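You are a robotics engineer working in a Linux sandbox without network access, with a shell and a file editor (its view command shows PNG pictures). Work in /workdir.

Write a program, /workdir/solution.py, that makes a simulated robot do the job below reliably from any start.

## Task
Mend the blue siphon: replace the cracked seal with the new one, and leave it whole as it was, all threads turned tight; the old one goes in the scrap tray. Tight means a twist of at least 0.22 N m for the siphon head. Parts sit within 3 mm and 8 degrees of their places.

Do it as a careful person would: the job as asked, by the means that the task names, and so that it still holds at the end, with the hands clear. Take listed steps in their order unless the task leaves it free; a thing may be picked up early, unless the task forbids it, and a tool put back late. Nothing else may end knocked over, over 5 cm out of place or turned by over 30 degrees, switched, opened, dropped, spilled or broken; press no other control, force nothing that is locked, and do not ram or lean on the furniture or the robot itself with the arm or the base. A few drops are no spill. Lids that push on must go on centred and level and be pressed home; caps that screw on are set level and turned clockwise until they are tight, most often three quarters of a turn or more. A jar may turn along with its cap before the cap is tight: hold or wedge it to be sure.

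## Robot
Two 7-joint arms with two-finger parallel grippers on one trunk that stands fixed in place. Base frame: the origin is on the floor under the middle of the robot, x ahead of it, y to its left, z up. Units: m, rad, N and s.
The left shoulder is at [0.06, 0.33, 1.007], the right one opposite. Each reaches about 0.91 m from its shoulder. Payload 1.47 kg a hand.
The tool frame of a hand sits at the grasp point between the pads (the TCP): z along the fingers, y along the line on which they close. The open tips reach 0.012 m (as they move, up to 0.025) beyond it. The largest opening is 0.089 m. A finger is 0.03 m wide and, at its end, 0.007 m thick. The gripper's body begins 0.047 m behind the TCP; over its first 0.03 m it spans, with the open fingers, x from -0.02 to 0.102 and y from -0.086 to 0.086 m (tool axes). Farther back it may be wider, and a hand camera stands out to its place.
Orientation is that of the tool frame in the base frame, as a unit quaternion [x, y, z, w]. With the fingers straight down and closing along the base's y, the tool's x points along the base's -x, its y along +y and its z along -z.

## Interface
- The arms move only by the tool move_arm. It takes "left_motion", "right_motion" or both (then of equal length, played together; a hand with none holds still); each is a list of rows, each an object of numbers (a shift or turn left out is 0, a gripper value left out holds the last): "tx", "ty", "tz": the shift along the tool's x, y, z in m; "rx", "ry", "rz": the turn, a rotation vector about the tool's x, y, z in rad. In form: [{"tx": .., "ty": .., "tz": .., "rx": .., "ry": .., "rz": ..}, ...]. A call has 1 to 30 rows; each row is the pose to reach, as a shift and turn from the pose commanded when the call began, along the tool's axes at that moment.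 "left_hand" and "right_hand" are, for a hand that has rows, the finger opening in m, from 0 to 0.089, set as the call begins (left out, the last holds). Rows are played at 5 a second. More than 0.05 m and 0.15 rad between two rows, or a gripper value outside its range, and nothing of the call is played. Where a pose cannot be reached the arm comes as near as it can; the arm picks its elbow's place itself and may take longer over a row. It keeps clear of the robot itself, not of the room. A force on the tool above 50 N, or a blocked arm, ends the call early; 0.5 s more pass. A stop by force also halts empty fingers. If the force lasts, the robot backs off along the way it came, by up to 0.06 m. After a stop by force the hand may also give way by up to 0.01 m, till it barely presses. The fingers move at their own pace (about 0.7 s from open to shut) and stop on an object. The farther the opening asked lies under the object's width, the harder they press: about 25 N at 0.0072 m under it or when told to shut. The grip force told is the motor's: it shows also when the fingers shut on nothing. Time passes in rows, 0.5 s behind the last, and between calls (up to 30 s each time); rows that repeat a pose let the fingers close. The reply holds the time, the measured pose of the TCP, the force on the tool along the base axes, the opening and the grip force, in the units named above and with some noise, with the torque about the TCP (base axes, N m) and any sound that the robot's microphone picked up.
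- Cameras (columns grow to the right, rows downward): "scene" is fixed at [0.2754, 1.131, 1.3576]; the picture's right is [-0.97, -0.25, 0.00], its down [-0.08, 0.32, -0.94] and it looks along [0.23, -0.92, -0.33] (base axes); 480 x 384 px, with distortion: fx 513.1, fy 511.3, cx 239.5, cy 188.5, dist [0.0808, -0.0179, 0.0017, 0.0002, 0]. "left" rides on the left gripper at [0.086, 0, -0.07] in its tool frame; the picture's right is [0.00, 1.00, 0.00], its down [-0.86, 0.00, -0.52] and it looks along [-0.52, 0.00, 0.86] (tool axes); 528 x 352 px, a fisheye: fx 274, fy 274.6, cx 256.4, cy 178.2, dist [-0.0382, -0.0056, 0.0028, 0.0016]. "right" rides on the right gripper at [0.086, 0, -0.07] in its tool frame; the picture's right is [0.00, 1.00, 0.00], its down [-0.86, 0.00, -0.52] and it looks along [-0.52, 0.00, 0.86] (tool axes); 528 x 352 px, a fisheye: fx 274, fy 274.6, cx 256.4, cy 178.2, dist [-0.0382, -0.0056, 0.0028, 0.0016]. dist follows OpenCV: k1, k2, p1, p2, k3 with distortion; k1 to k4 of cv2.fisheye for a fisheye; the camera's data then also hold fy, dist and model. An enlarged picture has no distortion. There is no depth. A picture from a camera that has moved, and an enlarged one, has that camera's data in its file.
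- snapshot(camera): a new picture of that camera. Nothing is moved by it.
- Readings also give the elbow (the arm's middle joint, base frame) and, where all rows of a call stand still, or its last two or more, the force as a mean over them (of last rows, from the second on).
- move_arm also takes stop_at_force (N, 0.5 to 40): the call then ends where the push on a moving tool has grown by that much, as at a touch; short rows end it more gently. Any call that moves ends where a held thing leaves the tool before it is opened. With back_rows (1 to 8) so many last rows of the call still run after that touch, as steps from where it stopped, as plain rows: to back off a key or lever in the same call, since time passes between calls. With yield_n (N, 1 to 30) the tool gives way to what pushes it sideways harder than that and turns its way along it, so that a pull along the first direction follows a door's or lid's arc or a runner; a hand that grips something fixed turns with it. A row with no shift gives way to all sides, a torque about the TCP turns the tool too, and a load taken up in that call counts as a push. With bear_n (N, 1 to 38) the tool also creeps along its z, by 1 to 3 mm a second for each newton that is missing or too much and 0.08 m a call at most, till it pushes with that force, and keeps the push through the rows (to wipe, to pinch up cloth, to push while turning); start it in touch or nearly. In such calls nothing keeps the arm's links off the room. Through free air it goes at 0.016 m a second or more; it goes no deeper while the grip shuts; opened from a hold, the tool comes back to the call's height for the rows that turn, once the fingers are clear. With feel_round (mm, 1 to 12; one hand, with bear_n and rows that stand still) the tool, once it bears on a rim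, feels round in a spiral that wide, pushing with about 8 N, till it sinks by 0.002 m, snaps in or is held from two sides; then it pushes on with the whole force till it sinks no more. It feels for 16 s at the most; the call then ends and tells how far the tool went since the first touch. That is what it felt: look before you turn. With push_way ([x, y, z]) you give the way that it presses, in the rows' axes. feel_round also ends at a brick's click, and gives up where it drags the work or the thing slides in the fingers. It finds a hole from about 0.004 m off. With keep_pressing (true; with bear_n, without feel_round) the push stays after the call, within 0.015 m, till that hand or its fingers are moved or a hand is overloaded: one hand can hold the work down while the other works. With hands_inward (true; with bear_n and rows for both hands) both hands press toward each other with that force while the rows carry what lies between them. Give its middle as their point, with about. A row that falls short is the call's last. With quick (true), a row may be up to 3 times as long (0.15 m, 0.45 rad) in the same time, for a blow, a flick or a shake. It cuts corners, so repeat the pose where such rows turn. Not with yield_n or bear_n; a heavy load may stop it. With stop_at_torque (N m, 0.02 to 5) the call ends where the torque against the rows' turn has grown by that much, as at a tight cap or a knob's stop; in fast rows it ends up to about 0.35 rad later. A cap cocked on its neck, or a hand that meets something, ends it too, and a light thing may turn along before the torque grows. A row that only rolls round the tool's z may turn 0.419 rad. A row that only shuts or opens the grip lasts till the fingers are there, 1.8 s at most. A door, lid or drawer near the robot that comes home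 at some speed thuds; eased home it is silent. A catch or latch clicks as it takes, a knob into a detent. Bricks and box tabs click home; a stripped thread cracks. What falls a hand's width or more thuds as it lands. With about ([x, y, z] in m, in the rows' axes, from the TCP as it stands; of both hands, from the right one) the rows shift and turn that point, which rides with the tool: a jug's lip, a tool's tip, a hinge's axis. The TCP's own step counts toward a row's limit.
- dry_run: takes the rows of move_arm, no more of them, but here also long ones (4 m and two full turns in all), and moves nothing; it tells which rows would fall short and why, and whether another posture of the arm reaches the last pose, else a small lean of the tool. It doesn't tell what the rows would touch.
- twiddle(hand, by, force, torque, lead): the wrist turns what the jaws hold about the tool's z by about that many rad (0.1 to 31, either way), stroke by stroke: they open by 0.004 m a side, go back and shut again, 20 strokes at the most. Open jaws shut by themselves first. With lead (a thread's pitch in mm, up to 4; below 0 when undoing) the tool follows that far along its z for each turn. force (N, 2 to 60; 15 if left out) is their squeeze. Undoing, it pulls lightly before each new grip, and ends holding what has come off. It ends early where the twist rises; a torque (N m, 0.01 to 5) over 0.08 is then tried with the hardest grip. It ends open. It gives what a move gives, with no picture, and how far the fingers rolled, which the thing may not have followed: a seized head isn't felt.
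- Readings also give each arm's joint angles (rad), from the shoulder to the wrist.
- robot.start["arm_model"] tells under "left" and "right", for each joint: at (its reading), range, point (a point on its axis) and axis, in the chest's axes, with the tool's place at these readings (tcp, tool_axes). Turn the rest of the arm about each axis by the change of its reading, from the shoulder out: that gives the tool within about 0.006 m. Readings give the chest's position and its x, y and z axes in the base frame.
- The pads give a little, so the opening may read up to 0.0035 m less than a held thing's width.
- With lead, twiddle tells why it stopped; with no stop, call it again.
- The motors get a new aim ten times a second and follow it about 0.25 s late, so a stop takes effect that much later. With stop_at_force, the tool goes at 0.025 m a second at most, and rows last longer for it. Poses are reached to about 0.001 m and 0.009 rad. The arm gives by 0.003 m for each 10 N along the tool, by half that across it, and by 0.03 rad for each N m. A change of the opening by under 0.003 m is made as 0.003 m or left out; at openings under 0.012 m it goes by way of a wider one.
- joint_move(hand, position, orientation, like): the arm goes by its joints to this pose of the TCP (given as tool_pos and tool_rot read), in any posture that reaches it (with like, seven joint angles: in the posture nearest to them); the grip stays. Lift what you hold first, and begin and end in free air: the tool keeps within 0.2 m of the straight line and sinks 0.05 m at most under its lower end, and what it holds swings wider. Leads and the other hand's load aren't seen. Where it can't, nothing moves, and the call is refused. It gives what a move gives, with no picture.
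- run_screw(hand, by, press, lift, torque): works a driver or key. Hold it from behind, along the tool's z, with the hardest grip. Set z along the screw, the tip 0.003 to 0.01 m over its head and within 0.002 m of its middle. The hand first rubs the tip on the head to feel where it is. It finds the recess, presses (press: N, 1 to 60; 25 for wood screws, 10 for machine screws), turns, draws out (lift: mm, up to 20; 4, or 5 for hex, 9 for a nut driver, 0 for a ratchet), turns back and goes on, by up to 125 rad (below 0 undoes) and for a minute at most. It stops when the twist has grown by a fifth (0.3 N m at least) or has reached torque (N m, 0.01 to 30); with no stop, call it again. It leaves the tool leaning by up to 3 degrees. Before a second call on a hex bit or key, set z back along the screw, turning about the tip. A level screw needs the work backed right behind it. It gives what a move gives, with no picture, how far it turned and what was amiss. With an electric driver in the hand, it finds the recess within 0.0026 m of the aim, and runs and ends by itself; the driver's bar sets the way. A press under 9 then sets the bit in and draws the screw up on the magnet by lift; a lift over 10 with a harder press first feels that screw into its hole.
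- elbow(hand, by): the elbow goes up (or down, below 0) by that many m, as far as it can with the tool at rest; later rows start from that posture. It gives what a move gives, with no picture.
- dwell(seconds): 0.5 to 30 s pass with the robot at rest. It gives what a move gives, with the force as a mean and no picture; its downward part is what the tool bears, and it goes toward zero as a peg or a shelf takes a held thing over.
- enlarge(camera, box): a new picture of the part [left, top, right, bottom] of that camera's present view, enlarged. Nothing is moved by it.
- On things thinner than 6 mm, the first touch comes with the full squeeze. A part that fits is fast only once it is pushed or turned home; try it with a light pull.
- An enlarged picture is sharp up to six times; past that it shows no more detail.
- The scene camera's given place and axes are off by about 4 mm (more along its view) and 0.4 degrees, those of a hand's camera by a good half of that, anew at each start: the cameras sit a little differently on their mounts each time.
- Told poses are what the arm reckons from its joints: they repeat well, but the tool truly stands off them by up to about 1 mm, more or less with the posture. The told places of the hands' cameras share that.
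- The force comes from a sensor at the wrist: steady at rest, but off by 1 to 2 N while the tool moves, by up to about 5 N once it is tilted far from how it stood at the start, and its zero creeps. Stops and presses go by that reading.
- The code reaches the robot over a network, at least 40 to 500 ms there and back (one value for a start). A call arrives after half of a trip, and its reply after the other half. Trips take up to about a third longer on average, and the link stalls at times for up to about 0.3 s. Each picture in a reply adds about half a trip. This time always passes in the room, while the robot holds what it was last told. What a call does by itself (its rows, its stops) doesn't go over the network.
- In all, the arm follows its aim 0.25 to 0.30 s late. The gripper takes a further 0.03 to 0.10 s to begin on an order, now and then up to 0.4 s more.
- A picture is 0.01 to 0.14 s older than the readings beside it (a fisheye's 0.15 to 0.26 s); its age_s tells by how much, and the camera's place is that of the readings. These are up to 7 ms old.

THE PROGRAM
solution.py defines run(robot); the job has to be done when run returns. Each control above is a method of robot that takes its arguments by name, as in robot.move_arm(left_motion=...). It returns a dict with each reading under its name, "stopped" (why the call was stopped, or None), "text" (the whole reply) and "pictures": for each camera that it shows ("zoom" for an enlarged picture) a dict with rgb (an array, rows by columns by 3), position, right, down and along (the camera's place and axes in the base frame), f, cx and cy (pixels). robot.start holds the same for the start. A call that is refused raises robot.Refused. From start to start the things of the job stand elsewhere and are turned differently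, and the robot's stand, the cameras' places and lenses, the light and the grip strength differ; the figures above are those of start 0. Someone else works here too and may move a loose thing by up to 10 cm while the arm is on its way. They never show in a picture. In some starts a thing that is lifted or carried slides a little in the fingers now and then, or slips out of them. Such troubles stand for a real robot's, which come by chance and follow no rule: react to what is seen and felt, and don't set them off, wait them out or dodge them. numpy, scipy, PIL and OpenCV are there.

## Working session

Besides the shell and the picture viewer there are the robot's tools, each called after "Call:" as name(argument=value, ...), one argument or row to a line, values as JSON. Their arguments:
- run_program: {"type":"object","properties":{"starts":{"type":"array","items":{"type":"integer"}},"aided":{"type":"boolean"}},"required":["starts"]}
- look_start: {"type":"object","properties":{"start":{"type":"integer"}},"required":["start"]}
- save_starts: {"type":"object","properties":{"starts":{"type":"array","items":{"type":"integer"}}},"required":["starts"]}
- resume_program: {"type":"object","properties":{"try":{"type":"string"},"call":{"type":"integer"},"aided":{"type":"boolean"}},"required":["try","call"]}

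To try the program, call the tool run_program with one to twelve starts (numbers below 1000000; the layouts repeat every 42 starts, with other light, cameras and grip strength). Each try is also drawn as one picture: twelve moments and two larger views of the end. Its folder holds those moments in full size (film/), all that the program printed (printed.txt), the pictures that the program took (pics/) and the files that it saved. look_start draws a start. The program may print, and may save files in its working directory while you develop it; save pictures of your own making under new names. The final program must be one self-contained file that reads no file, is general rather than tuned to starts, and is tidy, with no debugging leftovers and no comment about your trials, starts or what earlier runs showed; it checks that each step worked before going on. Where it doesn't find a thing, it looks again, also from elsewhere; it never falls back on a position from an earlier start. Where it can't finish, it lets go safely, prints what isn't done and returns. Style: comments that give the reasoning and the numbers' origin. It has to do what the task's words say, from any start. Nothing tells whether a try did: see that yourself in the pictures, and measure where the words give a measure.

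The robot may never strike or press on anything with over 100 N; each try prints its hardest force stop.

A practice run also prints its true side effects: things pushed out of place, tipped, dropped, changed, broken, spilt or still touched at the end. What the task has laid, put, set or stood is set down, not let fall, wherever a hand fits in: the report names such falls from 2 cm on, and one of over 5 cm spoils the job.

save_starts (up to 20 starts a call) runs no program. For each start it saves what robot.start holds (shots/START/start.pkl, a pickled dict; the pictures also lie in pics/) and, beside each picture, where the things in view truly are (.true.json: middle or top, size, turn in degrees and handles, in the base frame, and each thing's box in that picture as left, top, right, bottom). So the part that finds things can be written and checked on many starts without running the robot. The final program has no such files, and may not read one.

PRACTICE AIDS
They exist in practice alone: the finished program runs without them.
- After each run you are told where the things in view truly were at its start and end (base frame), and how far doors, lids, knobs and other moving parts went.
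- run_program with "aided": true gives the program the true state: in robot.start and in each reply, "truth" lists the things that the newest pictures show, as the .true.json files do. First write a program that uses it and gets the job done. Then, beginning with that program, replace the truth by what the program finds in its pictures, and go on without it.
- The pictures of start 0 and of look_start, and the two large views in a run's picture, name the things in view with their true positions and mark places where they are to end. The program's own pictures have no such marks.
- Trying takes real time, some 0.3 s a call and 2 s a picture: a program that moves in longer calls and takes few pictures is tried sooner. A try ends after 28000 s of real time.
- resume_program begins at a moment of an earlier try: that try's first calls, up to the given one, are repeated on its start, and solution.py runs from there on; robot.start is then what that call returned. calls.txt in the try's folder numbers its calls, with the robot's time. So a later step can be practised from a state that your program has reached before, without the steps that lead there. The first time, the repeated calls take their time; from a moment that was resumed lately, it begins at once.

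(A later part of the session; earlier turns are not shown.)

```bash
cd /workdir && sed -n 270,480p src/p5_job.py
```

```text
                # Glare or a shadow's edge can spoil one view, so a second one from the side decides.
                side = min(poses, key=lambda pose: abs(abs(pose.yaw - poses[0].yaw) - np.pi / 2))
                second = self.look(arm, thing, guess, side)
                view, lie = second if second[1] else (view, lie)
            if lie is None:
                return None
            # A fallen head's size tells its height to 0.004; the grip had better be too deep than too shallow.
            floor = max(floor_of(thing, lie) - 0.004, TABLE) if fallen(thing, lie) else floor_of(thing, guess)
            lie = levelled(view, thing, lie, floor)
            self.note_clutter(view, thing, lie)
            centred = apart(middle(thing, lie), middle(thing, guess)) < 0.008
            if arm.camera_error is None and lie.upright and len(poses) > 4:
                self.calibrate(arm, thing, lie, self.look_poses(arm, lie.place(thing.top * UP), yaw, thing.radius))
            elif centred:
                break
            guess = lie
        return lie

    def scan(self, arm, thing, xy, floor, yaw):
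        """The likeliest lies of the thing, up to three, that a wide look around xy shows."""
        point = at(xy, floor + thing.top)
        poses = self.look_poses(arm, point, yaw, 0.1)
        if not poses:
            return []
        self.travel(arm, poses[0])
        view = arm.close_up(point, 0.13 + thing.radius)
        rests = [[resting(thing, xy, floor, yaw * DEG) for yaw in thing.yaws]]
        rests += [all_round(thing, xy, floor, lean, roll) for lean, roll in thing.rests if lean >= 90]
        fits = [fit for lies in rests for fit in match(view, shape_of(thing, lies[0]), lies, 0.12, count=3)]
        found = []
        for score, lie in sorted(fits, key=lambda fit: -fit[0]):
            xy = middle(thing, lie)[:2]
            if (score > 0.4 and self.on_table(xy, 0.02) and all(apart(xy, other.foot) > 0.025 for other in found)
                    and not wrong_paint(view, thing, lie)):
                if floor < TABLE + 0.1 and thing.rests:     # the table's paint round it tells what it lies on
                    ring = at(xy + (thing.radius + 0.009) * heading(np.arange(0, 360, 10) * DEG).T, TABLE)
                    floor = TABLE if view.share("table", ring[None]).mean() > 0.25 else LINER
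                found.append(resting(thing, xy, floor))
        return found[:3]

    def guesses(self, arm, thing, yaw):
        """Where to look for a thing: at its place, around that from two sides, then all over the table."""
        last = self.lies[thing]
        yield last
        xy, floor = middle(thing, last)[:2], floor_of(thing, last)
        fields = [(xy, floor, 0.0), (xy, floor, np.pi)]
        if thing is not NECK:
            fields += [(xy, TABLE, 0.0), (xy, TABLE, np.pi)] * bool(floor > TABLE + 0.1)
            grid = sorted(square(xy, 0.54, 0.18).reshape(-1, 2), key=lambda centre: apart(centre, xy))
            fields += [(centre, TABLE, 0.0) for centre in grid[1:]]
        for centre, floor, turn in fields:
            if self.on_table(centre, 0.09):
                yield from self.scan(arm, thing, centre, floor, arm.wound(at(centre, 0), yaw + turn))

    def find(self, arm, thing, yaw=None):
        """Bring the thing's lie up to date, also where it has been moved or has fallen."""
        yaw = arm.pose.yaw if yaw is None else yaw
        for guess in self.guesses(arm, thing, yaw):
            lie = self.measure(arm, thing, guess, yaw)
            if lie is not None:
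                self.lies[thing] = lie
                if thing is NEW_SEAL and abs(lie.foot[2] - LINER) < 0.001 and self.support(lie.foot) == "table":
                    self.dish = lie.foot[:2]        # the dish has been moved with the seal in it
                return lie
        raise Unfinished(f"the {thing.name} is nowhere to be seen")

    def shift_flask(self, by):
        for thing in self.stack:
            self.lies[thing] = self.lies[thing].shifted(at(by, 0.0))

    def find_flask(self, arm, yaw=None):
        """Follow the flask by the uppermost thing that is home in it. Each keeps its own place in its play."""
        while True:
            thing = self.stack[-1]
            before = self.lies[thing]
            lie = self.find(arm, thing, yaw)
            if lie.upright and abs(lie.foot[2] - before.foot[2]) < 0.001:
                self.shift_flask(lie.foot - before.foot)
                self.lies[thing] = lie
                return
            self.stack.pop()

    def free_spots(self, arm, part):
        """Pairs of cost and place, the best first, where this arm can set the part down with room all round."""
        room = cv2.distanceTransform(self.bare.astype(np.uint8), cv2.DIST_L2, 5) * CELL
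        for column in self.columns("table", "others"):
            room = np.minimum(room, np.linalg.norm(FIELD - column.xy, axis=-1) - column.radius)
        # Room counts up to what the open fingers take. A part that slips may bounce and roll, so the way to the
        # table's edge counts too, and so does lying beyond 0.62, up to where a hand reaches at any tilt that
        # righting takes. Among equals the shorter way from the flask wins.
        far = np.linalg.norm(FIELD - arm.shoulder[:2], axis=-1)
        score = (np.minimum(room, part.gape / 2 + 0.045) + 0.3 * np.minimum(inland(self.bare), 0.2)
                 - 0.4 * np.maximum(far - 0.62, 0) - 0.1 * np.linalg.norm(FIELD - self.flask, axis=-1))
        score[room < part.gape / 2 + 0.015] = -1
        while score.max() > -1:
            xy, best = peak(score, FIELD)
            score[np.linalg.norm(FIELD - xy, axis=-1) < 0.025] = -1
            yield -100 * best, xy


# ---------------------------------------------------------------------------------------------------------
# The job
# ---------------------------------------------------------------------------------------------------------
Plan = namedtuple("Plan", "cost part goal arm pose")        # pose: with which the arm takes the part


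def righting_tilt(axis):
    """The hand's tilt at which a part stands upright whose axis in the tool frame is this."""
    return np.arctan2(axis[0], -axis[2])


def table_tilt(axis):
    """The nearest to that at which the camera (below -25 degrees) and the wrist (over 55) stay off the table."""
    return 0.0 if endwise(axis) else np.clip(righting_tilt(axis), -25 * DEG, 55 * DEG)


class Job(Bench):
    def __init__(self, robot):
        super().__init__(robot)
        self.turner = self.holder = None
        self.holding = False        # the holder is at the flask
        self.first_yaw = None       # of the head, as it was found
        self.undone = 0.0           # how far the head is turned back from tight
        self.tight = False          # the head is back on, and tight
        self.cleared = []           # parts that have been moved out of another's way

    # Taking ----------------------------------------------------------------------------------------------

    @staticmethod
    def grip_yaws(arm, part, lie):
        """The yaws at which the part can be gripped: square to its axis, and askew in case room or reach is tight."""
        if part is not HEAD:
            return arm.yaws_like(lie.foot, grip_heading(part, lie), 10 * DEG, 12 * DEG) if not lie.upright else None
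        # The lever stays between the fingers up to 18 degrees off.
        skews = np.array([0] if fallen(part, lie) else [0, -15, 15]) * DEG
        return np.concatenate([arm.yaws_like(lie.foot, grip_heading(part, lie) + skew, np.pi, 12 * DEG)
                               for skew in skews])

    def plans(self, part, goal):
        """The ways to take the part so that it can be set down at its goal."""
        lie = self.lies[part]
        target = {"flask": resting(part, self.flask, part.seat), "tray": resting(part, self.lies[TRAY].foot, LINER)}
        tilts = (0, 4, -4, 8, -8, 12, -12, 16, -16, 24, 32) if lie.upright else (0, 12, -12, 20, -20, 25, -25, 35, 50)
        plans = []
        for arm in self.arms:
            for tilt in np.array(tilts) * DEG:
                ends = self.stances(arm, part, target[goal], tilt)[:1] if goal in target else [(0.0, None)]
                for cost, pose in self.stances(arm, part, lie, tilt, self.grip_yaws(arm, part, lie)) * len(ends):
                    cost += ends[0][0] + abs(tilt) / (4 * DEG) + 1.5 * self.parked(arm)
                    axis = tool_axes(pose.yaw, tilt).T @ lie.axes[:, 2]
                    if part is HEAD:
                        cost += 3 * abs(np.sin(pose.yaw - grip_heading(part, lie)))
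                    if endwise(axis):       # this only gets it away from something that it has rolled against
                        cost += 70
                    elif goal == "table":   # any lean that the hand can't take out may topple the part again
                        cost += (abs(righting_tilt(axis) - table_tilt(axis)) + abs(axis[1])) / (2 * DEG)
                    plans.append(Plan(cost, part, goal, arm, pose))
        return plans

    def best_plan(self, part, goal):
        """What to take next, and how, to get the part toward its goal."""
        # Only what stands upright is gripped truly enough to go into the flask.
        if goal == "flask" and not self.lies[part].upright:
            goal = "table"
        # If no grip serves the goal, the part is set aside first, where there is more room.
        plans = self.plans(part, goal) or self.plans(part, "table")
        # Rather than land on another part with a finger, the hand takes that one away.
        if all(plan.cost > BLOCKED for plan in plans):
            for other in (HEAD, VALVE, NEW_SEAL):
                if (other not in [part] + self.stack + self.cleared
                        and apart(middle(other, self.lies[other]), middle(part, self.lies[part])) < 0.1):
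                    plans += [plan._replace(cost=plan.cost + BLOCKED) for plan in self.plans(other, "table")]
        if not plans:
            raise Unfinished(f"neither hand has the reach and the room to move the {part.name}")
        return min(plans, key=lambda plan: plan.cost)

    def hover(self, arm, pose, least):
        """The lowest place over the pose at which the hand is clear of everything. From there it goes by feel."""
        poses = [arm.within_reach(raised(pose, height)) for height in np.arange(least, 0.16, 0.01)]
        gaps = clearance(poses, arm.balls(), self.columns(), self.board)
        return next((above for above, gap in zip(poses, gaps) if gap > 0.01), poses[-1])

    def close_on(self, arm, part, pose, squeeze):
        """From above, go down round the part and grip it. Where that fails, go back up."""
        hover, lie = arm.pose, self.lies[part]
        # A part that lies askew between the fingers may stay so, or be pushed square. Where they stop at more
        # than either width, they have caught something else with it.
        span = np.ptp(lie.place(part.corners()) @ arm.axes[:, 1])
        width = span if endwise(arm.axes.T @ lie.axes[:, 2]) else handle(part, lie)[1]
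        widest = width + 0.005 if part is HEAD else max(width, span) + 0.002
        # A stop at force takes effect 0.25 s late, so the rows are short.
        if not (arm.go(raised(pose, HOVER / 2), step=0.005, stop_at_force=6)
                or arm.go(pose, step=0.005, stop_at_force=6)):
            arm.fingers(width - squeeze)
            if not arm.gripping:
                arm.fingers(arm.opening - PINCH)
            if arm.gripping and width - 0.005 < arm.width < widest:
                return True
            arm.fingers(part.gape)
        self.failed_grips.append((middle(part, lie), pose.yaw))
        arm.go(hover, step=0.01)
        return False

    def take(self, arm, part, pose):
        """Measure the part and lift it, with about this pose. False if it isn't as it was thought to be."""
        self.park(self.other(arm))
        if arm.opening != part.gape:
            arm.fingers(part.gape)
        for again in (False, True):
            before = self.lies[part]
            if part in self.stack:
```

```bash
cd /workdir && sed -n 480,685p src/p5_job.py
```

```text
            if part in self.stack:
                self.find_flask(arm, pose.yaw)
            elif self.check(arm, part, pose.yaw):
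                return False
            lie = self.lies[part]
            turn = wrap(2 * (grip_heading(part, lie) - grip_heading(part, before))) / 2 * has_heading(part, lie)
            moved = apart(middle(part, lie), middle(part, before))
            if moved > (0.003 if again else 0.02) or lie.upright != before.upright or abs(turn) > 10 * DEG:
                return False
            aside = (pose.pos - grip_pose(part, before, pose.yaw, pose.tilt).pos)[:2] @ heading(pose.yaw)
            pose = grip_pose(part, lie, pose.yaw + turn, pose.tilt, aside)
            self.travel(arm, self.hover(arm, pose, HOVER + (0.02 if part is HEAD else 0.0)))
            # It may have been moved while the hand was on its way. If it doesn't show here, but is measured at
            # the same place again, then it was glare that hid it.
            if again or self.still_there(arm, part):
                break
        if not self.close_on(arm, part, pose, PINCH):
            return False
        self.lift(arm, part)
        return True

    def still_there(self, arm, part):
        lie = self.lies[part]
        view = arm.close_up(middle(part, lie), part.radius + 0.03)
        score, seen = match(view, shape_of(part, lie), [lie], 0.015)[0]
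        return score > 0.4 and apart(seen.foot, lie.foot) < 0.006

    def lift(self, arm, part):
        """Draw the gripped part straight up, slowly for as long as it is inside another."""
        arm.hold(part, self.lies.pop(part))
        if part in self.stack:
            self.stack.remove(part)
        start = arm.pose
        arm.go(raised(start, 0.012), step=0.003, free=False)
        arm.go(raised(start, HOVER + 0.005), step=0.01)

    def recover(self):
        """After a slip: get the hands clear, and find out where and how the part has come to lie."""
        arm = next(arm for arm in self.arms if arm.load)
        part, xy = arm.load, middle(arm.load, arm.carried())[:2]
        arm.load = None
        arm.go(arm.within_reach(raised(arm.pose, 0.05)), step=0.01)
        arm.fingers(part.gape)
        floor = {"table": TABLE}.get(self.support(at(xy, TABLE)), LINER)
        if apart(xy, self.flask) < 0.03:
            floor = part.seat + (LOOSE if part is HEAD else 0.0)
        self.lies[part] = resting(part, xy, floor)
        self.let_flask_go()
        try:
            self.check(arm, part)
        except Unfinished:          # the other hand sees the table's other end, and all of it from another side
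            self.park(arm)
            self.check(self.other(arm), part)

    # Setting down ----------------------------------------------------------------------------------------

    @staticmethod
    def set_pose(arm, xy, floor, yaw, tilt):
        """The pose that has the load's band over xy and its lowest corner on the floor."""
        axes = tool_axes(yaw, tilt)
        lie = Lie(axes @ arm.grip.foot, axes @ arm.grip.axes)
        return Pose(at(xy[:2] - middle(arm.load, lie)[:2], floor - floor_of(arm.load, lie)), yaw, tilt)

    def lower(self, arm, pose):
        """Lower the load until it touches. Returns how far above the pose that was; NaN if it never did."""
        # The head's foot has to pass over the valve, which stands 0.036 above it.
        self.travel(arm, raised(pose, HOVER + (0.025 if arm.load is HEAD else 0.0)))
        stopped = (arm.go(raised(pose, 0.025), step=0.005, stop_at_force=4)
                   or arm.go(raised(pose, 0.011), step=0.003, stop_at_force=4)
                   or arm.go(raised(pose, -0.011), step=0.001, free=False, stop_at_force=3))
        return np.nan if stopped in (None, FELL_SHORT) else arm.pos[2] - pose.pos[2]

    def insert(self, arm, yaw, tilt):
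        """Bring the loaded seal or valve home. Where that fails, draw it back and return False.

        The fits have about a millimetre of play, and camera and arm are off by as much. Feeling round in touch
        would rock the flask along. So the part is lifted and tried again, each time where the opening most
        likely is, given where that was seen and where the part has been stopped so far.
        """
        part, opening = arm.load, self.lies[self.stack[-1]].foot[:2]
        pose = self.set_pose(arm, opening, part.seat, yaw, tilt)
        short = self.lower(arm, pose)
        offsets = square((0, 0), 0.004, 0.0001)
        chance = np.exp(-np.linalg.norm(offsets, axis=-1) / 0.0008)
        for _ in range(24):
            missed = arm.carried().foot[:2] - opening
            if not part.is_on_edge(short):
                break
            chance *= 1 - 0.95 * np.exp(-(np.linalg.norm(offsets - missed, axis=-1) / 0.001)**4)
            # The blur stands for the 0.0004 by which the arm strays from its aim.
            aim = pose._replace(pos=pose.pos + at(peak(cv2.GaussianBlur(chance, (0, 0), 4), offsets)[0], 0.0))
            arm.go(raised(aim, short + 0.003))
            arm.go(raised(aim, -0.006), step=0.001, free=False, stop_at_force=3)
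            short = arm.pos[2] - pose.pos[2]
        if part.is_home(short):
            return True
        arm.go(raised(arm.pose, HOVER), step=0.005)
        return False

    def let_go(self, arm, floor):
        part, lie = arm.load, arm.carried()
        arm.load = None
        self.lies[part] = resting(part, middle(part, lie), floor, yaw_of(lie.axes))
        # A seal springs back by 0.003; this opening frees it and still fits into the tray.
        arm.fingers(part.gape if part is HEAD else arm.width + 0.014)
        # The fingers draw back along themselves: after righting the head, they stand under lever and spout.
        way = -(HOVER + (0.02 if part is HEAD else 0.0)) * arm.axes[:, 2]
        arm.go(arm.within_reach(arm.pose._replace(pos=arm.pose.pos + way)), step=0.01)

    def next_grip_cost(self, part, xy, axes):
        """What it will cost to go on with a part that is let go over xy with these axes."""
        if axes[2, 2] < np.cos(20 * DEG):
            # It will lie again, and has to be taken by a hand that is tilted as far as it goes toward its foot.
            toward = bearing(axes[:, 2])
            lie = resting(part, xy, TABLE, toward, 90 * DEG, 90 * DEG)
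            stances = [stance for arm in self.arms for stance in
                       self.stances(arm, part, lie, -25 * DEG, arm.yaws_like(lie.foot, toward + np.pi, 2 * np.pi))]
        elif part is HEAD:
            stances = self.head_stances(resting(part, xy, TABLE, yaw_of(axes)))
        else:
            return 0.0
        return min([10.0] + [cost for cost, pose in stances])

    def set_down_place(self, arm, tilt):
        """The place on the table and the hand's yaw that suit setting the load down now and taking it later."""
        part, least, place = arm.load, np.inf, None
        for base, xy in self.free_spots(arm, part):
            if base > least:
                break
            yaws = None
            if tilt > 30 * DEG:
                # Slantwise, since fingers in line with the forearm flip the wrist over; and the wrist, which is
                # then low and 0.2 behind the fingers, stays away from the flask.
                slants = np.mean(arm.yaw_range(at(xy, TABLE))) + np.array([-90, -75, -60, 60, 75, 90]) * DEG
                yaws = [yaw for yaw in slants if apart(xy + 0.2 * heading(yaw), self.flask) > 0.15]
            for cost, pose in self.stances(arm, part, resting(part, xy, TABLE), tilt, yaws):
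                if base + cost < least:
                    cost += self.next_grip_cost(part, xy, tool_axes(pose.yaw, tilt) @ arm.grip.axes)
                if base + cost < least:
                    least, place = base + cost, (xy, pose.yaw)
        if place is None:
            raise Unfinished(f"there is no free spot on the table for the {part.name}")
        return place

    def set_aside(self, arm):
        """Stand the load on the table, as nearly upright as the hand can turn it."""
        tilt = table_tilt(arm.grip.axes[:, 2])
        for _ in range(3):
            xy, yaw = self.set_down_place(arm, tilt)
            if np.isfinite(self.lower(arm, self.set_pose(arm, xy, TABLE, yaw, tilt))):
                return self.let_go(arm, TABLE)
            self.bare &= np.linalg.norm(FIELD - xy, axis=-1) > 0.03        # there is no table under it
            arm.go(raised(arm.pose, HOVER), step=0.01)
        raise Unfinished(f"the {arm.load.name} could not be set down")

    def put_in_tray(self, arm):
        tilt = arm.pose.tilt
        xy = self.find(arm, TRAY).foot
        stances = self.stances(arm, arm.load, resting(arm.load, xy, LINER), tilt)
        if stances and np.isfinite(self.lower(arm, self.set_pose(arm, xy, LINER, stances[0][1].yaw, tilt))):
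            self.let_go(arm, LINER)
            self.find(arm, TRAY)        # it may have been moved while the hand was on its way
        else:
            self.set_aside(arm)

    def seating_yaw(self, arm, tilt):
        """The hand's yaw at which to bring its load home in the flask; None if it has no room or reach there."""
        seat, stances = resting(arm.load, self.flask, arm.load.seat), []
        if arm.load is NEW_SEAL:
            # The flask stands square to its head's first turn, and the seal came square to its dish.
            first = self.first_yaw + SNAG / 2 + arm.skew(tilt)
            stances = self.stances(arm, arm.load, seat, tilt, arm.yaws_like(seat.foot, first, SNAG))
        stances = stances or self.stances(arm, arm.load, seat, tilt)
        return stances[0][1].yaw if stances else None

    def put_in_flask(self, arm):
        part, tilt = arm.load, righting_tilt(arm.grip.axes[:, 2])
        yaw = self.seating_yaw(arm, tilt)
        if yaw is not None:
            self.find_flask(arm, yaw)
            yaw = self.seating_yaw(arm, tilt)
        if yaw is not None and self.is_next(part) and self.insert(arm, yaw, tilt):
            self.let_go(arm, part.seat)
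        else:
            self.set_aside(arm)

    def is_next(self, part):
        """Whether the flask holds just what belongs under this part."""
        return self.stack + [part] == MENDED[:len(self.stack) + 1]

    def rests_on(self, part):
        return self.support(middle(part, self.lies[part]))

    def check(self, arm, part, yaw=None):
        """Look at a loose part. True if it turns out to be home in the flask."""
        lie = self.find(arm, part, yaw)
        # Upright and within its play of the opening's middle, a seal or valve can only be in that opening.
        if (part is not HEAD and self.is_next(part) and lie.upright and self.rests_on(part) == "flask"
                and apart(lie.foot, self.lies[self.stack[-1]].foot) < 0.003):
            self.stack.append(part)
        return part in self.stack

    def move(self, part, goal):
        """One try at bringing a loose part to its goal: "table", "tray" or "flask"."""
        plan = self.best_plan(part, goal)
        if self.take(plan.arm, plan.part, plan.pose):
```

```bash
cd /workdir && cat src/p1_base.py src/p3_fine.py
```

```text
"""Mend the blue siphon: swap its cracked seal for the new one.

The head is unscrewed and set aside, the brass valve that stands in the seal is set aside, the cracked seal
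goes into the scrap tray, and the siphon is put together again as its instruction board shows: seal (stem
down), valve, head. One hand holds the flask's neck while the other turns the head.

Lengths are in m, angles in rad, places in the base frame unless a comment says otherwise.
"""
from collections import namedtuple
from contextlib import suppress
from dataclasses import dataclass, replace
from itertools import product

import cv2
import numpy as np
from scipy.spatial.transform import Rotation

DEG = np.pi / 180
UP = np.array([0.0, 0.0, 1.0])


class Unfinished(Exception):
    """The job can't be taken any further; the message says why."""


class Dropped(Exception):
    """A part has slipped out of the fingers."""


def wrap(angle):
    return (angle + np.pi) % (2 * np.pi) - np.pi


def heading(angle):
    return np.array([np.cos(angle), np.sin(angle)])


def bearing(vector):
    return np.arctan2(vector[1], vector[0])


def yaw_of(axes):
    """The turn about the vertical of a frame whose y axis is about level."""
    return np.arctan2(-axes[0, 1], axes[1, 1])


def at(xy, z):
    """Points with these ground coordinates at height z."""
    xy = np.asarray(xy, float)[..., :2]
    xy, z = np.broadcast_arrays(xy, np.asarray(z, float)[..., None])
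    return np.concatenate([xy, z[..., :1]], axis=-1)


def apart(a, b):
    return float(np.hypot(a[0] - b[0], a[1] - b[1]))


# ---------------------------------------------------------------------------------------------------------
# The things. Their sizes are measured on enlarged pictures of them; their places are always looked up.
# ---------------------------------------------------------------------------------------------------------
TABLE = 0.74                      # height of the table top
LINER = TABLE + 0.004             # and of the floors of the dish and the tray
FLASK_RADIUS = 0.042
NECK_GRIP = TABLE + 0.145         # the neck is bare from 0.126 to 0.163 up, and a finger is 0.03 wide
NECK_WIDTH = 0.042
PITCH = 0.003                     # of the head's thread
THREAD = 1075 * DEG               # from where the thread starts to where the head is tight
STIFFNESS = 0.0135 / DEG          # N m: how the twist rises as the head comes to bear on the seal
TIGHT = 0.31                      # N m: the 0.22 asked, the thread's own drag of 0.04, and 0.05 for the sensor
LOOSE = PITCH * THREAD / (2 * np.pi)        # so it stands this much higher on the thread's start
# Twelve times in a turn, the seal snags in the neck: there a jog can make it spring up and throw the valve
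# off. One such turn is where it lies square to the flask, so it is set in midway between two of them.
SNAG = 30 * DEG


def turned(*profile):
    """The corners of a round piece, from pairs of radius and height in mm."""
    circle = heading(np.arange(0, 360, 7.5) * DEG).T
    return np.concatenate([at(radius * circle, height) for radius, height in profile]) / 1000


def bar(width, *profile):
    """The corners of a flat piece, from its side view in mm."""
    return np.array([(x, side * width / 2, z) for x, z in profile for side in (-1, 1)]) / 1000


def pipe(radius, *ends):
    """The corners of a straight pipe with round ends, from the side view of its middle line in mm."""
    ball = turned(*(radius * heading(np.arange(-60, 61, 30) * DEG).T))[::3]
    return np.concatenate([ball + np.array([x, 0, z]) / 1000 for x, z in ends])


@dataclass(eq=False)
class Thing:
    """Heights count from the thing's foot, except seat. The head's x axis points along its spout."""
    name: str
    shape: dict             # convex pieces, listed under the tone that sets them off from their surroundings
    radius: float
    top: float              # height of the edge by which it is located
    face: dict = None       # what shows clearly of it from above, where that isn't its whole shape
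    yaws: tuple = (0,)      # the turns (degrees) at which it looks different
    rests: tuple = ()       # how it can rest besides upright: a lean, and a roll about its own axis (degrees)
    seat: float = 0.0       # height of its foot when it is home in the flask
    catch: float = 0.0      # it stops more than this short of its seat when it lands on the edge there
    band: float = 0.0       # the height at which it is gripped
    width: float = 0.0      # what the opening reads on it, lightly gripped
    gape: float = 0.0       # the opening on the way down

    def corners(self):
        return np.concatenate([piece for pieces in self.shape.values() for piece in pieces] + [np.zeros((1, 3))])

    # What it means when the thing stops so far short of its seat. It may have slid down in the fingers by 0.005.
    def is_home(self, short):
        return -0.005 < short <= self.catch

    def is_on_edge(self, short):
        return self.catch < short < self.catch + 0.007


LEVER = [bar(13.6, (1.7, 70.4), (-51.3, 63.9), (-51, 59.5), (3.5, 65.3)),
         bar(13.6, (-51.3, 63.9), (-56.8, 53.9), (-55.5, 51.6), (-51, 59.5))]
DOME = turned((24.3, 20), (24.3, 49), (23.4, 54), (22.3, 58), (19.5, 61), (10, 65))
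COLLAR = turned((23.5, 1.2), (25.8, 3.5), (25.8, 20.5))
SPOUT = [pipe(5.2, (20, 52.2), (44.3, 52.2)), pipe(5.2, (46, 51.2), (53, 36.4))]
# The rests with leans up to 30 degrees are askew on the flask; the others are the flat sides of a part's hull.
HEAD = Thing("head", {"red": LEVER, "grey": [DOME, COLLAR, *SPOUT]}, face={"red": LEVER, "grey": [DOME]},
             radius=0.026, top=0.052, yaws=range(0, 360, 10),
             rests=(*product((15, 30), (0, 180)), (60, 180), *product((93,), (-108, -73, 73, 108)),
                    *product((142,), (-100, -57, 57, 100)), (162, 0), (173, 180)),
             seat=TABLE + 0.163, catch=0.005, band=0.0235, width=0.0488, gape=0.076)
# A fallen head may lie on something grey. Then only its lever and its black collar are sure to show.
FALLEN_HEAD = {"red": LEVER, "dark": [COLLAR]}
VALVE = Thing("valve", {"yellow": [turned((5.2, 0), (5.9, 2), (5.9, 6)), turned((10.2, 6), (10.2, 17.9), (4, 19.6)),
                                   turned((4, 19), (4, 25))]}, face={"yellow": [turned((10.35, 17), (10.35, 17.8))]},
              radius=0.0105, top=0.018, rests=((20, 0), (53, 0), (90, 0), (133, 0)),
              seat=TABLE + 0.183, catch=0.0035, band=0.012, width=0.0208, gape=0.044)
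NEW_SEAL = Thing("new seal", {"red": [turned((10.5, 0), (10.5, 7)), turned((16.8, 7), (16.8, 17.5))]},
                 radius=0.017, top=0.018, rests=((20, 0), (47, 0), (90, 0), (160, 0)),
                 seat=TABLE + 0.171, catch=0.005, band=0.012, width=0.0315, gape=0.052)
OLD_SEAL = replace(NEW_SEAL, name="cracked seal", shape={"dark": NEW_SEAL.shape["red"]})
# The neck is located by the black hole in the floor of its bore, which is sharper than its chamfered rim.
NECK = Thing("flask", {"bright": [turned((19.55, 14.5), (19.55, 15))]}, radius=0.02, top=0.0058,
             face={"dark": [turned((3.9, 5.7), (3.9, 5.8))]}, seat=HEAD.seat)
TRAY = Thing("scrap tray", {"yellow": [bar(100, (-50, 27), (-50, 28), (50, 28), (50, 27))]},
             radius=0.071, top=0.028, yaws=range(0, 90, 5))
MENDED = [NECK, NEW_SEAL, VALVE, HEAD]          # from the bottom up


class Lie(namedtuple("Lie", "foot axes")):
    """How a thing lies: the place of its foot, and its axes."""

    def place(self, points):
        return self.foot + np.asarray(points) @ self.axes.T

    def shifted(self, by):
        return Lie(self.foot + by, self.axes)

    @property
    def upright(self):
        return self.axes[2, 2] > np.cos(8 * DEG)


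def resting(thing, xy, floor, yaw=0.0, lean=0.0, roll=0.0):
    """The lie that leans toward yaw, with the gripped band over xy and the lowest corner on the floor."""
    axes = Rotation.from_euler("zyz", [roll, lean, yaw]).as_matrix()
    return Lie(at(xy[:2] - thing.band * axes[:2, 2], floor - (thing.corners() @ axes[2]).min()), axes)


def all_round(thing, xy, floor, lean, roll):
    """The lies in one of the thing's rests, in all directions."""
    return [resting(thing, xy, floor, yaw * DEG, lean * DEG, roll * DEG) for yaw in range(0, 360, 12)]


def fallen(thing, lie):
    """Whether this is the head, leaning by more than it can while it sits askew on the flask."""
    return thing is HEAD and lie.axes[2, 2] < np.cos(45 * DEG)


def shape_of(thing, lie):
    return FALLEN_HEAD if fallen(thing, lie) else thing.shape


def middle(thing, lie):
    return lie.place(thing.band * UP)


def floor_of(thing, lie):
    return lie.place(thing.corners())[:, 2].min()


# ---------------------------------------------------------------------------------------------------------
# Measuring things from close by: a model's outline is laid onto the edges in the picture.
# ---------------------------------------------------------------------------------------------------------
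# A tone is the least of some weighted sums of log red, log green, log blue and 1. Logarithms make it the same
# in sun and shade; the weights make the step from the surroundings to the thing about 1 or more.
TONES = {"red": [(2, -2, 0, 0)], "yellow": [(0, 2, -2, 0), (-3, 3, 0, 2.4)], "grey": [(3, 0, -3, 0)],
         "dark": [(0, 0, -2, 0), (-2, 0, 0, 1), (3, 0, -3, 2.25)], "bright": [(2, 0, 0, 0)]}
# Steel on the blue table makes such a step too. So an edge counts only where the tone inside it reaches this
# much: half of what the part's own paint has at its palest.
PALEST = {"red": 0.5, "yellow": 0.6, "dark": 1.0, "grey": -np.inf, "bright": -np.inf}

# The ways a fit may move its model: each row is a shift and a turn, in the base frame.
SLIDE, RISE, SPIN = np.eye(6)[:2], np.eye(6)[2:3], np.eye(6)[5:]


class Patch:
    """The tones that a view shows around a point, laid on the level plane through that point."""

    def __init__(self, view, tones, centre, half, cell):
        self.eye, self.level, self.cell = view.position, centre[2], cell
        grid = square(centre, half, cell).transpose(1, 0, 2)
        self.corner = grid[0, 0]
        blur = max(0.5 * cell * view.picture["f"] / np.linalg.norm(centre - self.eye), 0.8)
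        # 4 % of full brightness is added so that the grain in dark places doesn't count.
        logs = cv2.GaussianBlur(np.log(view.rgb.astype(np.float32) / 255 + 0.04), (0, 0), blur)
        logs = np.where(view.sees(at(grid, self.level))[..., None], view.sample(at(grid, self.level), logs), np.nan)
        self.images = {tone: np.min([logs @ np.float32(form[:3]) + form[3] for form in TONES[tone]], axis=0)
                       for tone in tones}

    def flat(self, points):
        rays = points - self.eye
        return (self.eye[:2] + rays[..., :2] / rays[..., 2:] * (self.level - self.eye[2]) - self.corner) / self.cell

    def outline(self, pieces, lie, spacing):
        """Points on the pieces' common outline, their outward directions in the patch, and their weights.

        Lower edges weigh less: seen at a glancing angle, the wall above them mirrors what lies around it.
        """
        solids = [lie.place(piece) for piece in pieces]
        flats = [self.flat(solid).astype(np.float32) for solid in solids]
        hulls = [cv2.convexHull(flat, returnPoints=False)[:, 0] for flat in flats]
        found = []
        for solid, flat, hull in zip(solids, flats, hulls):
            ring = np.r_[hull, hull[0]]
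            sides = np.diff(flat[ring], axis=0)
            marks = np.r_[0, np.cumsum(np.linalg.norm(sides, axis=1))]
            along = np.arange(spacing / 2 / self.cell, marks[-1], spacing / self.cell)
            side = sides[np.searchsorted(marks, along) - 1]
            normals = side[:, ::-1] * [1, -1] / np.linalg.norm(side, axis=1, keepdims=True)
            points = np.stack([np.interp(along, marks, values) for values in solid[ring].T], axis=1)
            weights = np.where(points[:, 2] > solid[:, 2].mean() - 0.005, 1.0, 0.25)
            free = [all(cv2.pointPolygonTest(f[h], tuple(pixel), False) < 0 for f, h in zip(flats, hulls))
                    for pixel in self.flat(points) + normals * 0.0005 / self.cell]
            found.append((points[free], normals[free], weights[free]))
        return map(np.concatenate, zip(*found))


def extent(shape, lie):
    """The middle of a shape as it lies, and its radius about that."""
    points = lie.place(np.concatenate([piece for pieces in shape.values() for piece in pieces]))
    centre = (points.min(axis=0) + points.max(axis=0)) / 2
    return centre, np.linalg.norm(points - centre, axis=1).max()


def match(view, shape, lies, reach, count=1):
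    """Shift each lie over level ground, by up to reach, to where most of its outline is on edges.

    Returns pairs of that share and the lie, the best first; for each lie, count such places.
    """
    cell, band = 0.001, 2           # the tone is compared 2 mm inside and outside the outline
    centre, size = extent(shape, lies[0])
    patch = Patch(view, shape, centre, reach + 3 * size + 0.04, cell)
    n = round(reach / cell)
    shifts = square((0, 0), n * cell, cell).transpose(1, 0, 2)
    results = []
    for lie in lies:
        score, total = np.zeros(shifts.shape[:2], np.float32), 0.0
        for tone, pieces in shape.items():
            points, normals, weights = patch.outline(pieces, lie, 0.002)
            pairs = patch.flat(points)[:, None] + np.array([[-band], [band]]) * normals[:, None]
            for pair, weight in zip(np.rint(pairs).astype(int), weights):
                inner, outer = (patch.images[tone][v - n:v + n + 1, u - n:u + n + 1] for u, v in pair)
                score += weight * np.fmin(np.fmax(inner - outer, 0), 1) * (inner > PALEST[tone])
            total += weights.sum()
        score = cv2.GaussianBlur(score / total, (0, 0), 1.0)
        # What lies above the patch's plane is nearer to the camera, so it moves by less.
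        scale = (patch.eye[2] - points[:, 2].mean()) / (patch.eye[2] - patch.level)
        for _ in range(count):
            shift, best = peak(score, shifts)
            results.append((best, lie.shifted(at(shift * scale, 0.0))))
            score[np.linalg.norm(shifts - shift, axis=-1) < 2 * size] = 0
    return sorted(results, key=lambda result: -result[0])


def settle(view, shape, lie, *freedoms):
    """Draw the outline onto the nearest edges.

    Returns the share of the outline that ends within 0.4 mm of an edge, and the lie.
    """
    cell, freedoms = 0.0002, np.concatenate(freedoms)
    centre, size = extent(shape, lie)
    patch = Patch(view, shape, centre, 1.3 * size + 0.012, cell)
    for reach in (0.003, 0.002, 0.001, 0.001):
        pivot = extent(shape, lie)[0]
        offsets = np.arange(-round(reach / cell) - 1, round(reach / cell) + 2)
        found = []
        for tone, pieces in shape.items():
            points, normals, weights = patch.outline(pieces, lie, 0.0006)
            pixels = patch.flat(points)
            probes = (pixels[:, None] + offsets[:, None] * normals[:, None]).astype(np.float32)
            profile = cv2.remap(patch.images[tone], probes[..., 0], probes[..., 1], cv2.INTER_LINEAR,
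                                borderMode=cv2.BORDER_REPLICATE)
            fall = np.fmax(profile[:, :-2] - profile[:, 2:], 0) * (profile > PALEST[tone]).any(axis=1)[:, None]
            fall *= np.abs(np.arange(fall.shape[1]) - fall.argmax(axis=1)[:, None]) <= 2
            steps = fall.sum(axis=1) / 2
            misses = cell * (fall @ offsets[1:-1]) / (2 * steps + 1e-9)
            speeds = freedoms[:, None, :3] + np.cross(freedoms[:, None, 3:], points - pivot)
            slopes = ((patch.flat(points + 1e-5 * speeds) - pixels) * normals).sum(axis=-1).T * cell / 1e-5
            found.append((slopes, misses, np.minimum(steps, 1), weights))
        slopes, misses, steps, weights = map(np.concatenate, zip(*found))
        amounts = np.zeros(len(freedoms))
        for spread in np.geomspace(reach, 0.0002, 8):        # edges of other things count less and less
            trust = np.sqrt(weights * steps / (1 + ((misses - slopes @ amounts) / spread)**2))
            amounts = np.linalg.lstsq(slopes * trust[:, None], misses * trust, rcond=1e-4)[0]
        shift, turn = np.split(amounts @ freedoms, 2)
        if np.linalg.norm(shift) > 0.015 or np.linalg.norm(turn) > 0.6:      # there is no such thing here
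            return 0.0, lie
        turn = Rotation.from_rotvec(turn).as_matrix()
        lie = Lie(pivot + turn @ (lie.foot - pivot) + shift, turn @ lie.axes)
    return np.average((np.abs(misses - slopes @ amounts) < 0.0004) & (steps > 0.25), weights=weights), lie


def right_end_up(view, lie, stem, step):
    """The lie of a seal or the valve, turned over if the picture shows its other end.

    The outline is the same from both. But where the stem, of this radius, points to the camera, the shading
    changes by more than this step nearly all round its edge.
    """
    sight = view.position - lie.foot
    facing = sight @ lie.axes[:, 2] / np.linalg.norm(sight)
    if abs(facing) < 0.7:           # from the side, the stem stands out of the outline
        return lie
    over = Lie(lie.place(0.0243 * UP), lie.axes * [-1, 1, -1])         # with its wide part in the same place
    face_on, stem_on = (lie, over) if facing > 0 else (over, lie)
    radii = stem + np.arange(-0.0015, 0.0016, 0.00025)
    shade = view.sample(stem_on.place(at(radii[:, None, None] * heading(np.arange(0, 360, 5) * DEG).T, 0.0)),
                        cv2.GaussianBlur(np.log(view.rgb.mean(axis=-1) / 255 + 0.04), (0, 0), 1.0))
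    steps = np.abs(shade[4:] - shade[:-4]).max(axis=0)
    return stem_on if np.percentile(steps, 25) > step else face_on


def tipped_fits(view, part, xy, floor, reach):
    """Pairs of share and lie, for the ways in which the part can rest other than upright."""
    for rest in part.rests:
        lies = all_round(part, xy, floor, *rest)
        shape, shifts = shape_of(part, lies[0]), [SLIDE]
        fits = match(view, shape, lies, reach)[:4]
        if shape is FALLEN_HEAD:        # it may have stayed on top of the bars of a grate, which are 0.024 high
            fits += match(view, shape, all_round(part, xy, floor + 0.024, *rest), reach)[:4]
            shifts.append(RISE)
        for lie in [lie for score, lie in fits if score > 0.4]:
            # A round part looks the same however it is turned about its own axis.
            turns = np.c_[np.zeros((3, 3)), lie.axes.T][:3 if part is HEAD else 2]
            share, lie = settle(view, shape, lie, turns, *shifts)
            if fallen(part, lie):       # from the side, the head's model is a millimetre off
                share = match(view, FALLEN_HEAD, [lie], 0.002)[0][0] - 0.1
            if not lie.upright:
                yield share - 0.1, lie      # it has more ways to fit by chance


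def wrong_paint(view, thing, lie):
    """Whether the colour inside an outline that fits shows it to be something else."""
    inside = (lie.place(thing.corners()) + middle(thing, lie))[None] / 2
    if thing is OLD_SEAL:       # on a light ground, the new seal passes for dark too
        return view.share("red", inside).mean() > 0.15
    # Brown makes the same step in tone as brass, but even in glare a third of the valve is yellow.
    return thing is VALVE and view.share("yellow", inside).mean() < 0.1


def recognise(view, thing, guess, reach):
    """How the thing lies, if it is within reach of the guess, else None. Its height comes from its size."""
    xy, floor, face = middle(thing, guess), floor_of(thing, guess), thing.face or thing.shape
    freedoms = [SLIDE] + [SPIN] * (len(thing.yaws) > 1)
    # No picture tells the turn of a round part, so it keeps that of the guess.
    lies = [resting(thing, xy, floor, yaw_of(guess.axes) + yaw * DEG) for yaw in thing.yaws]
    score, rough = match(view, face, lies, reach)[0]
    share, lie = settle(view, face, rough, *freedoms)
    if thing.rests:         # with its height free, an outline may also swell onto the edge of what lies under it
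        free_share, free = settle(view, face, rough, *freedoms, RISE)
        if free_share > share - 0.05 and abs(free.foot[2] - floor) < 0.015:
            share, lie = free_share, free
    fits = [(share if score > 0.4 else 0.0, lie)]
    # Nine tenths of a round part's outline lie on edges, but only seven tenths of the head's, which is partly
    # grey on grey. With a quarter less, the thing may have tipped.
    if fits[0][0] < (0.55 if thing is HEAD else 0.68):
        fits += tipped_fits(view, thing, xy, floor, reach)
    share, lie = max(fits, key=lambda fit: fit[0])
    if thing is VALVE and not lie.upright:
        # Its flanks mirror the table, and may show no sharp edge. The rough match is then still over 0.75; on
        # the tray's rim, the only other yellow thing near, it stays under 0.55.
        share = max(share, match(view, thing.shape, [lie], 0.002)[0][0] - 0.15)
    if share < (0.35 if thing in (HEAD, TRAY) else 0.5) or wrong_paint(view, thing, lie):
        return None
    if thing is NEW_SEAL:
        lie = right_end_up(view, lie, 0.0105, 0.055)        # its two ends give up to 0.03 and from 0.09
    if thing is VALVE and lie.upright:
        lie = right_end_up(view, lie, 0.006, 0.2)           # up to 0.06 and about 0.5
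    if thing is not HEAD and not lie.upright:       # a round part: let its x axis lie the way it leans
        axis = lie.axes[:, 2]
        lie = resting(thing, middle(thing, lie), floor, bearing(axis), np.arccos(np.clip(axis[2], -1, 1)))
    return lie


def head_turn(view, shape, lie, *freedoms):
    """How far the upright head is turned from this lie, up to a quarter turn; and the share of edges for that."""
    lies = [resting(HEAD, lie.foot, lie.foot[2], yaw_of(lie.axes) + turn * DEG) for turn in range(-90, 91, 10)]
    share, seen = settle(view, shape, match(view, shape, lies, 0.005)[0][1], SLIDE, SPIN, *freedoms)
    return wrap(yaw_of(seen.axes) - yaw_of(lie.axes)), share


def clutter(view, part, lie):
    """The places, within the fingers' span round a small part on the table, where something else stands."""
    covered = np.uint8(~paint_mask(view.rgb, "bluish"))
    centre = middle(part, lie)
    own = view.project(centre + 1.25 * (lie.place(part.corners()) - centre))
    cv2.fillConvexPoly(covered, cv2.convexHull(np.int32(own)), 0)
    # The things here are about 0.025 high. So a cell is taken if the sight is barred both low and high over it.
    ground = square(centre, part.gape / 2 + 0.02, 0.002)
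    taken = np.minimum(*(view.sample(at(ground, TABLE + z), covered) for z in (0.008, 0.02))) > 0.5
    taken = cv2.morphologyEx(np.uint8(taken), cv2.MORPH_OPEN, np.ones((2, 2), np.uint8), anchor=(0, 0)) > 0
    return ground[::2, ::2][taken[::2, ::2]]


def levelled(view, thing, lie, floor):
    """The lie, moved along the line of sight until it rests on a floor of this height."""
    ray = lie.place(thing.top * UP) - view.position
    return lie.shifted(ray * (floor - floor_of(thing, lie)) / ray[2])
```

```bash
cd /workdir && ls runs/077_start190 | head -30; sed -n 262,272p src/p5_job.py; grep -n "KICK" runs/077_start190/log.txt | tail -20; tail -60 runs/077_start190/log.txt | cut -c1-220
```

```text
calls.txt
film
film.png
log.txt
looks.json
moves.txt
pics
printed.txt
solution.py
state_0.pkl
state_115.pkl
state_145.pkl
state_188.pkl
state_214.pkl
state_242.pkl
state_265.pkl
state_298.pkl
state_542.pkl
state_619.pkl
state_659.pkl
state_706.pkl
state_801.pkl
state_827.pkl
    def measure(self, arm, thing, guess, yaw):
        """The thing's lie, if it is near the guess, else None."""
        for _ in range(4):
            poses = self.look_poses(arm, guess.place(thing.top * UP), yaw, thing.radius)
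            if not poses:
                return None
            view, lie = self.look(arm, thing, guess, poses[0])
            if guess.upright and not (lie and lie.upright):
                # Glare or a shadow's edge can spoil one view, so a second one from the side decides.
                side = min(poses, key=lambda pose: abs(abs(pose.yaw - poses[0].yaw) - np.pi / 2))
                second = self.look(arm, thing, guess, side)
706 look r head yaw -102 [625.2 -36.3 765.8] y -86.6 lean 88 q [0.25] dguess [  0.3  -4.9 -20.5]
706 move head table -> None
706 set_head_on -> False
706 best_plan head table -> (22, 'head', 'table', 'right', -82, 50)
709 look r head yaw -82 [617.8   3.4 791.1] y -79.3 lean 61 q [0.3] dguess [  3.1 -25.4   8.6]
712 look r head yaw -72 [625.5 -37.8 765.2] y -42.7 lean 112 q [0.37] dguess [-4.2 19.4  7.7]
715 look r head yaw -82 [626.2 -35.2 765.6] y -53.4 lean 106 q [0.17] dguess [ 3.   0.9 -8. ]
725 take right head  -> True
730 lower right  -> -1.50
736 look r head NONE None
739 look r head NONE None
742 scan right head    -> [array([ 522.6, -189.7,  740. ]), array([ 508.8, -145.1,  740. ])]
745 look r head NONE None
748 look r head NONE None
751 look r head NONE None
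754 look r head NONE None
757 scan right head    -> [array([ 532. , -196.6,  740. ]), array([ 543. , -161.6,  740. ])]
761 look r head NONE None
764 look r head NONE None
767 look r head NONE None
770 look r head NONE None
774 scan right head    -> []
777 scan right head    -> [array([ 834.6, -148.8,  740. ]), array([ 743.4, -266.3,  740. ])]
780 look r head NONE None
783 look r head NONE None
786 look r head NONE None
789 look r head NONE None
792 untwist right [ 2.3  0.5 -2.2  1.8  0.4  1.7  0.3] -> [ 0.5 -0.2  0.   1.8  0.   1.6  0.7] [ 0.3  0.2 -0.2]
795 scan right head    -> [array([ 457.9, -136.6,  740. ]), array([ 446. , -172.6,  740. ])]
798 look r head yaw -192 [ 469.4 -139.8  766.6] y 173.6 lean 92 q [0.38] dguess [-22.8   3.8  27.7]
801 look r head yaw -102 [ 469.4 -139.6  768.4] y -170.9 lean 96 q [0.31] dguess [-22.8   3.   32.3]
801 move head table -> None
801 set_head_on -> False
801 best_plan head table -> (19, 'head', 'table', 'right', -190, -20)
804 look r head yaw -190 [ 469.3 -139.2  767. ] y 169.8 lean 90 q [0.32] dguess [-0.5  1.9 -2.5]
812 take right head  -> True
818 lower right  -> 1.40
824 look r head yaw -102 [ 609.5 -166.   775.4] y 164.5 lean 0 q [0.79] dguess [ -6.9 -14.2   0.4]
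827 look r head yaw -102 [ 609.5 -166.3  775.6] y 164.5 lean 0 q [0.83] dguess [ 0.  -0.2  0.6]
827 move head table -> None
827 set_head_on -> False
830 look r head yaw -195 [ 609.5 -166.5  775. ] y 164.5 lean 0 q [0.81] dguess [ 0. -0.  0.]
838 take right head  -> True
842 look r valve yaw -51 [516.9 -20.  935.3] y -117.8 lean 0 q [0.93] dguess [ 0.1 -0.1 -0.2]
847 look r valve yaw -51 [516.9 -20.1 935.3] y -117.8 lean 0 q [0.96] dguess [ 0.1 -0.1 -0.2]
853 look r valve yaw -51 [518.1 -19.8 935.3] y -117.8 lean 0 q [0.99] dguess [ 1.2  0.2 -0.2]
855 watch_load -> 0.10
860 lower right  -> 5.90
860   tap 5.90
861   ! right stopped in row 3 (right hand): it sank and bears again, or is held from two sides; the commanded pose is now the measured one [('the right tool went since the first touch', [-0.001, -0.0023, -0.0059])]
861   tap 0.00
862 set_head_on -> True
868 leave_head -> 812
878 leave_head -> 632
888 leave_head -> 452
898 leave_head -> 272
908 leave_head -> 92
920 leave_head -> -14
924 screw_head_down -> True
925 calls 925
```

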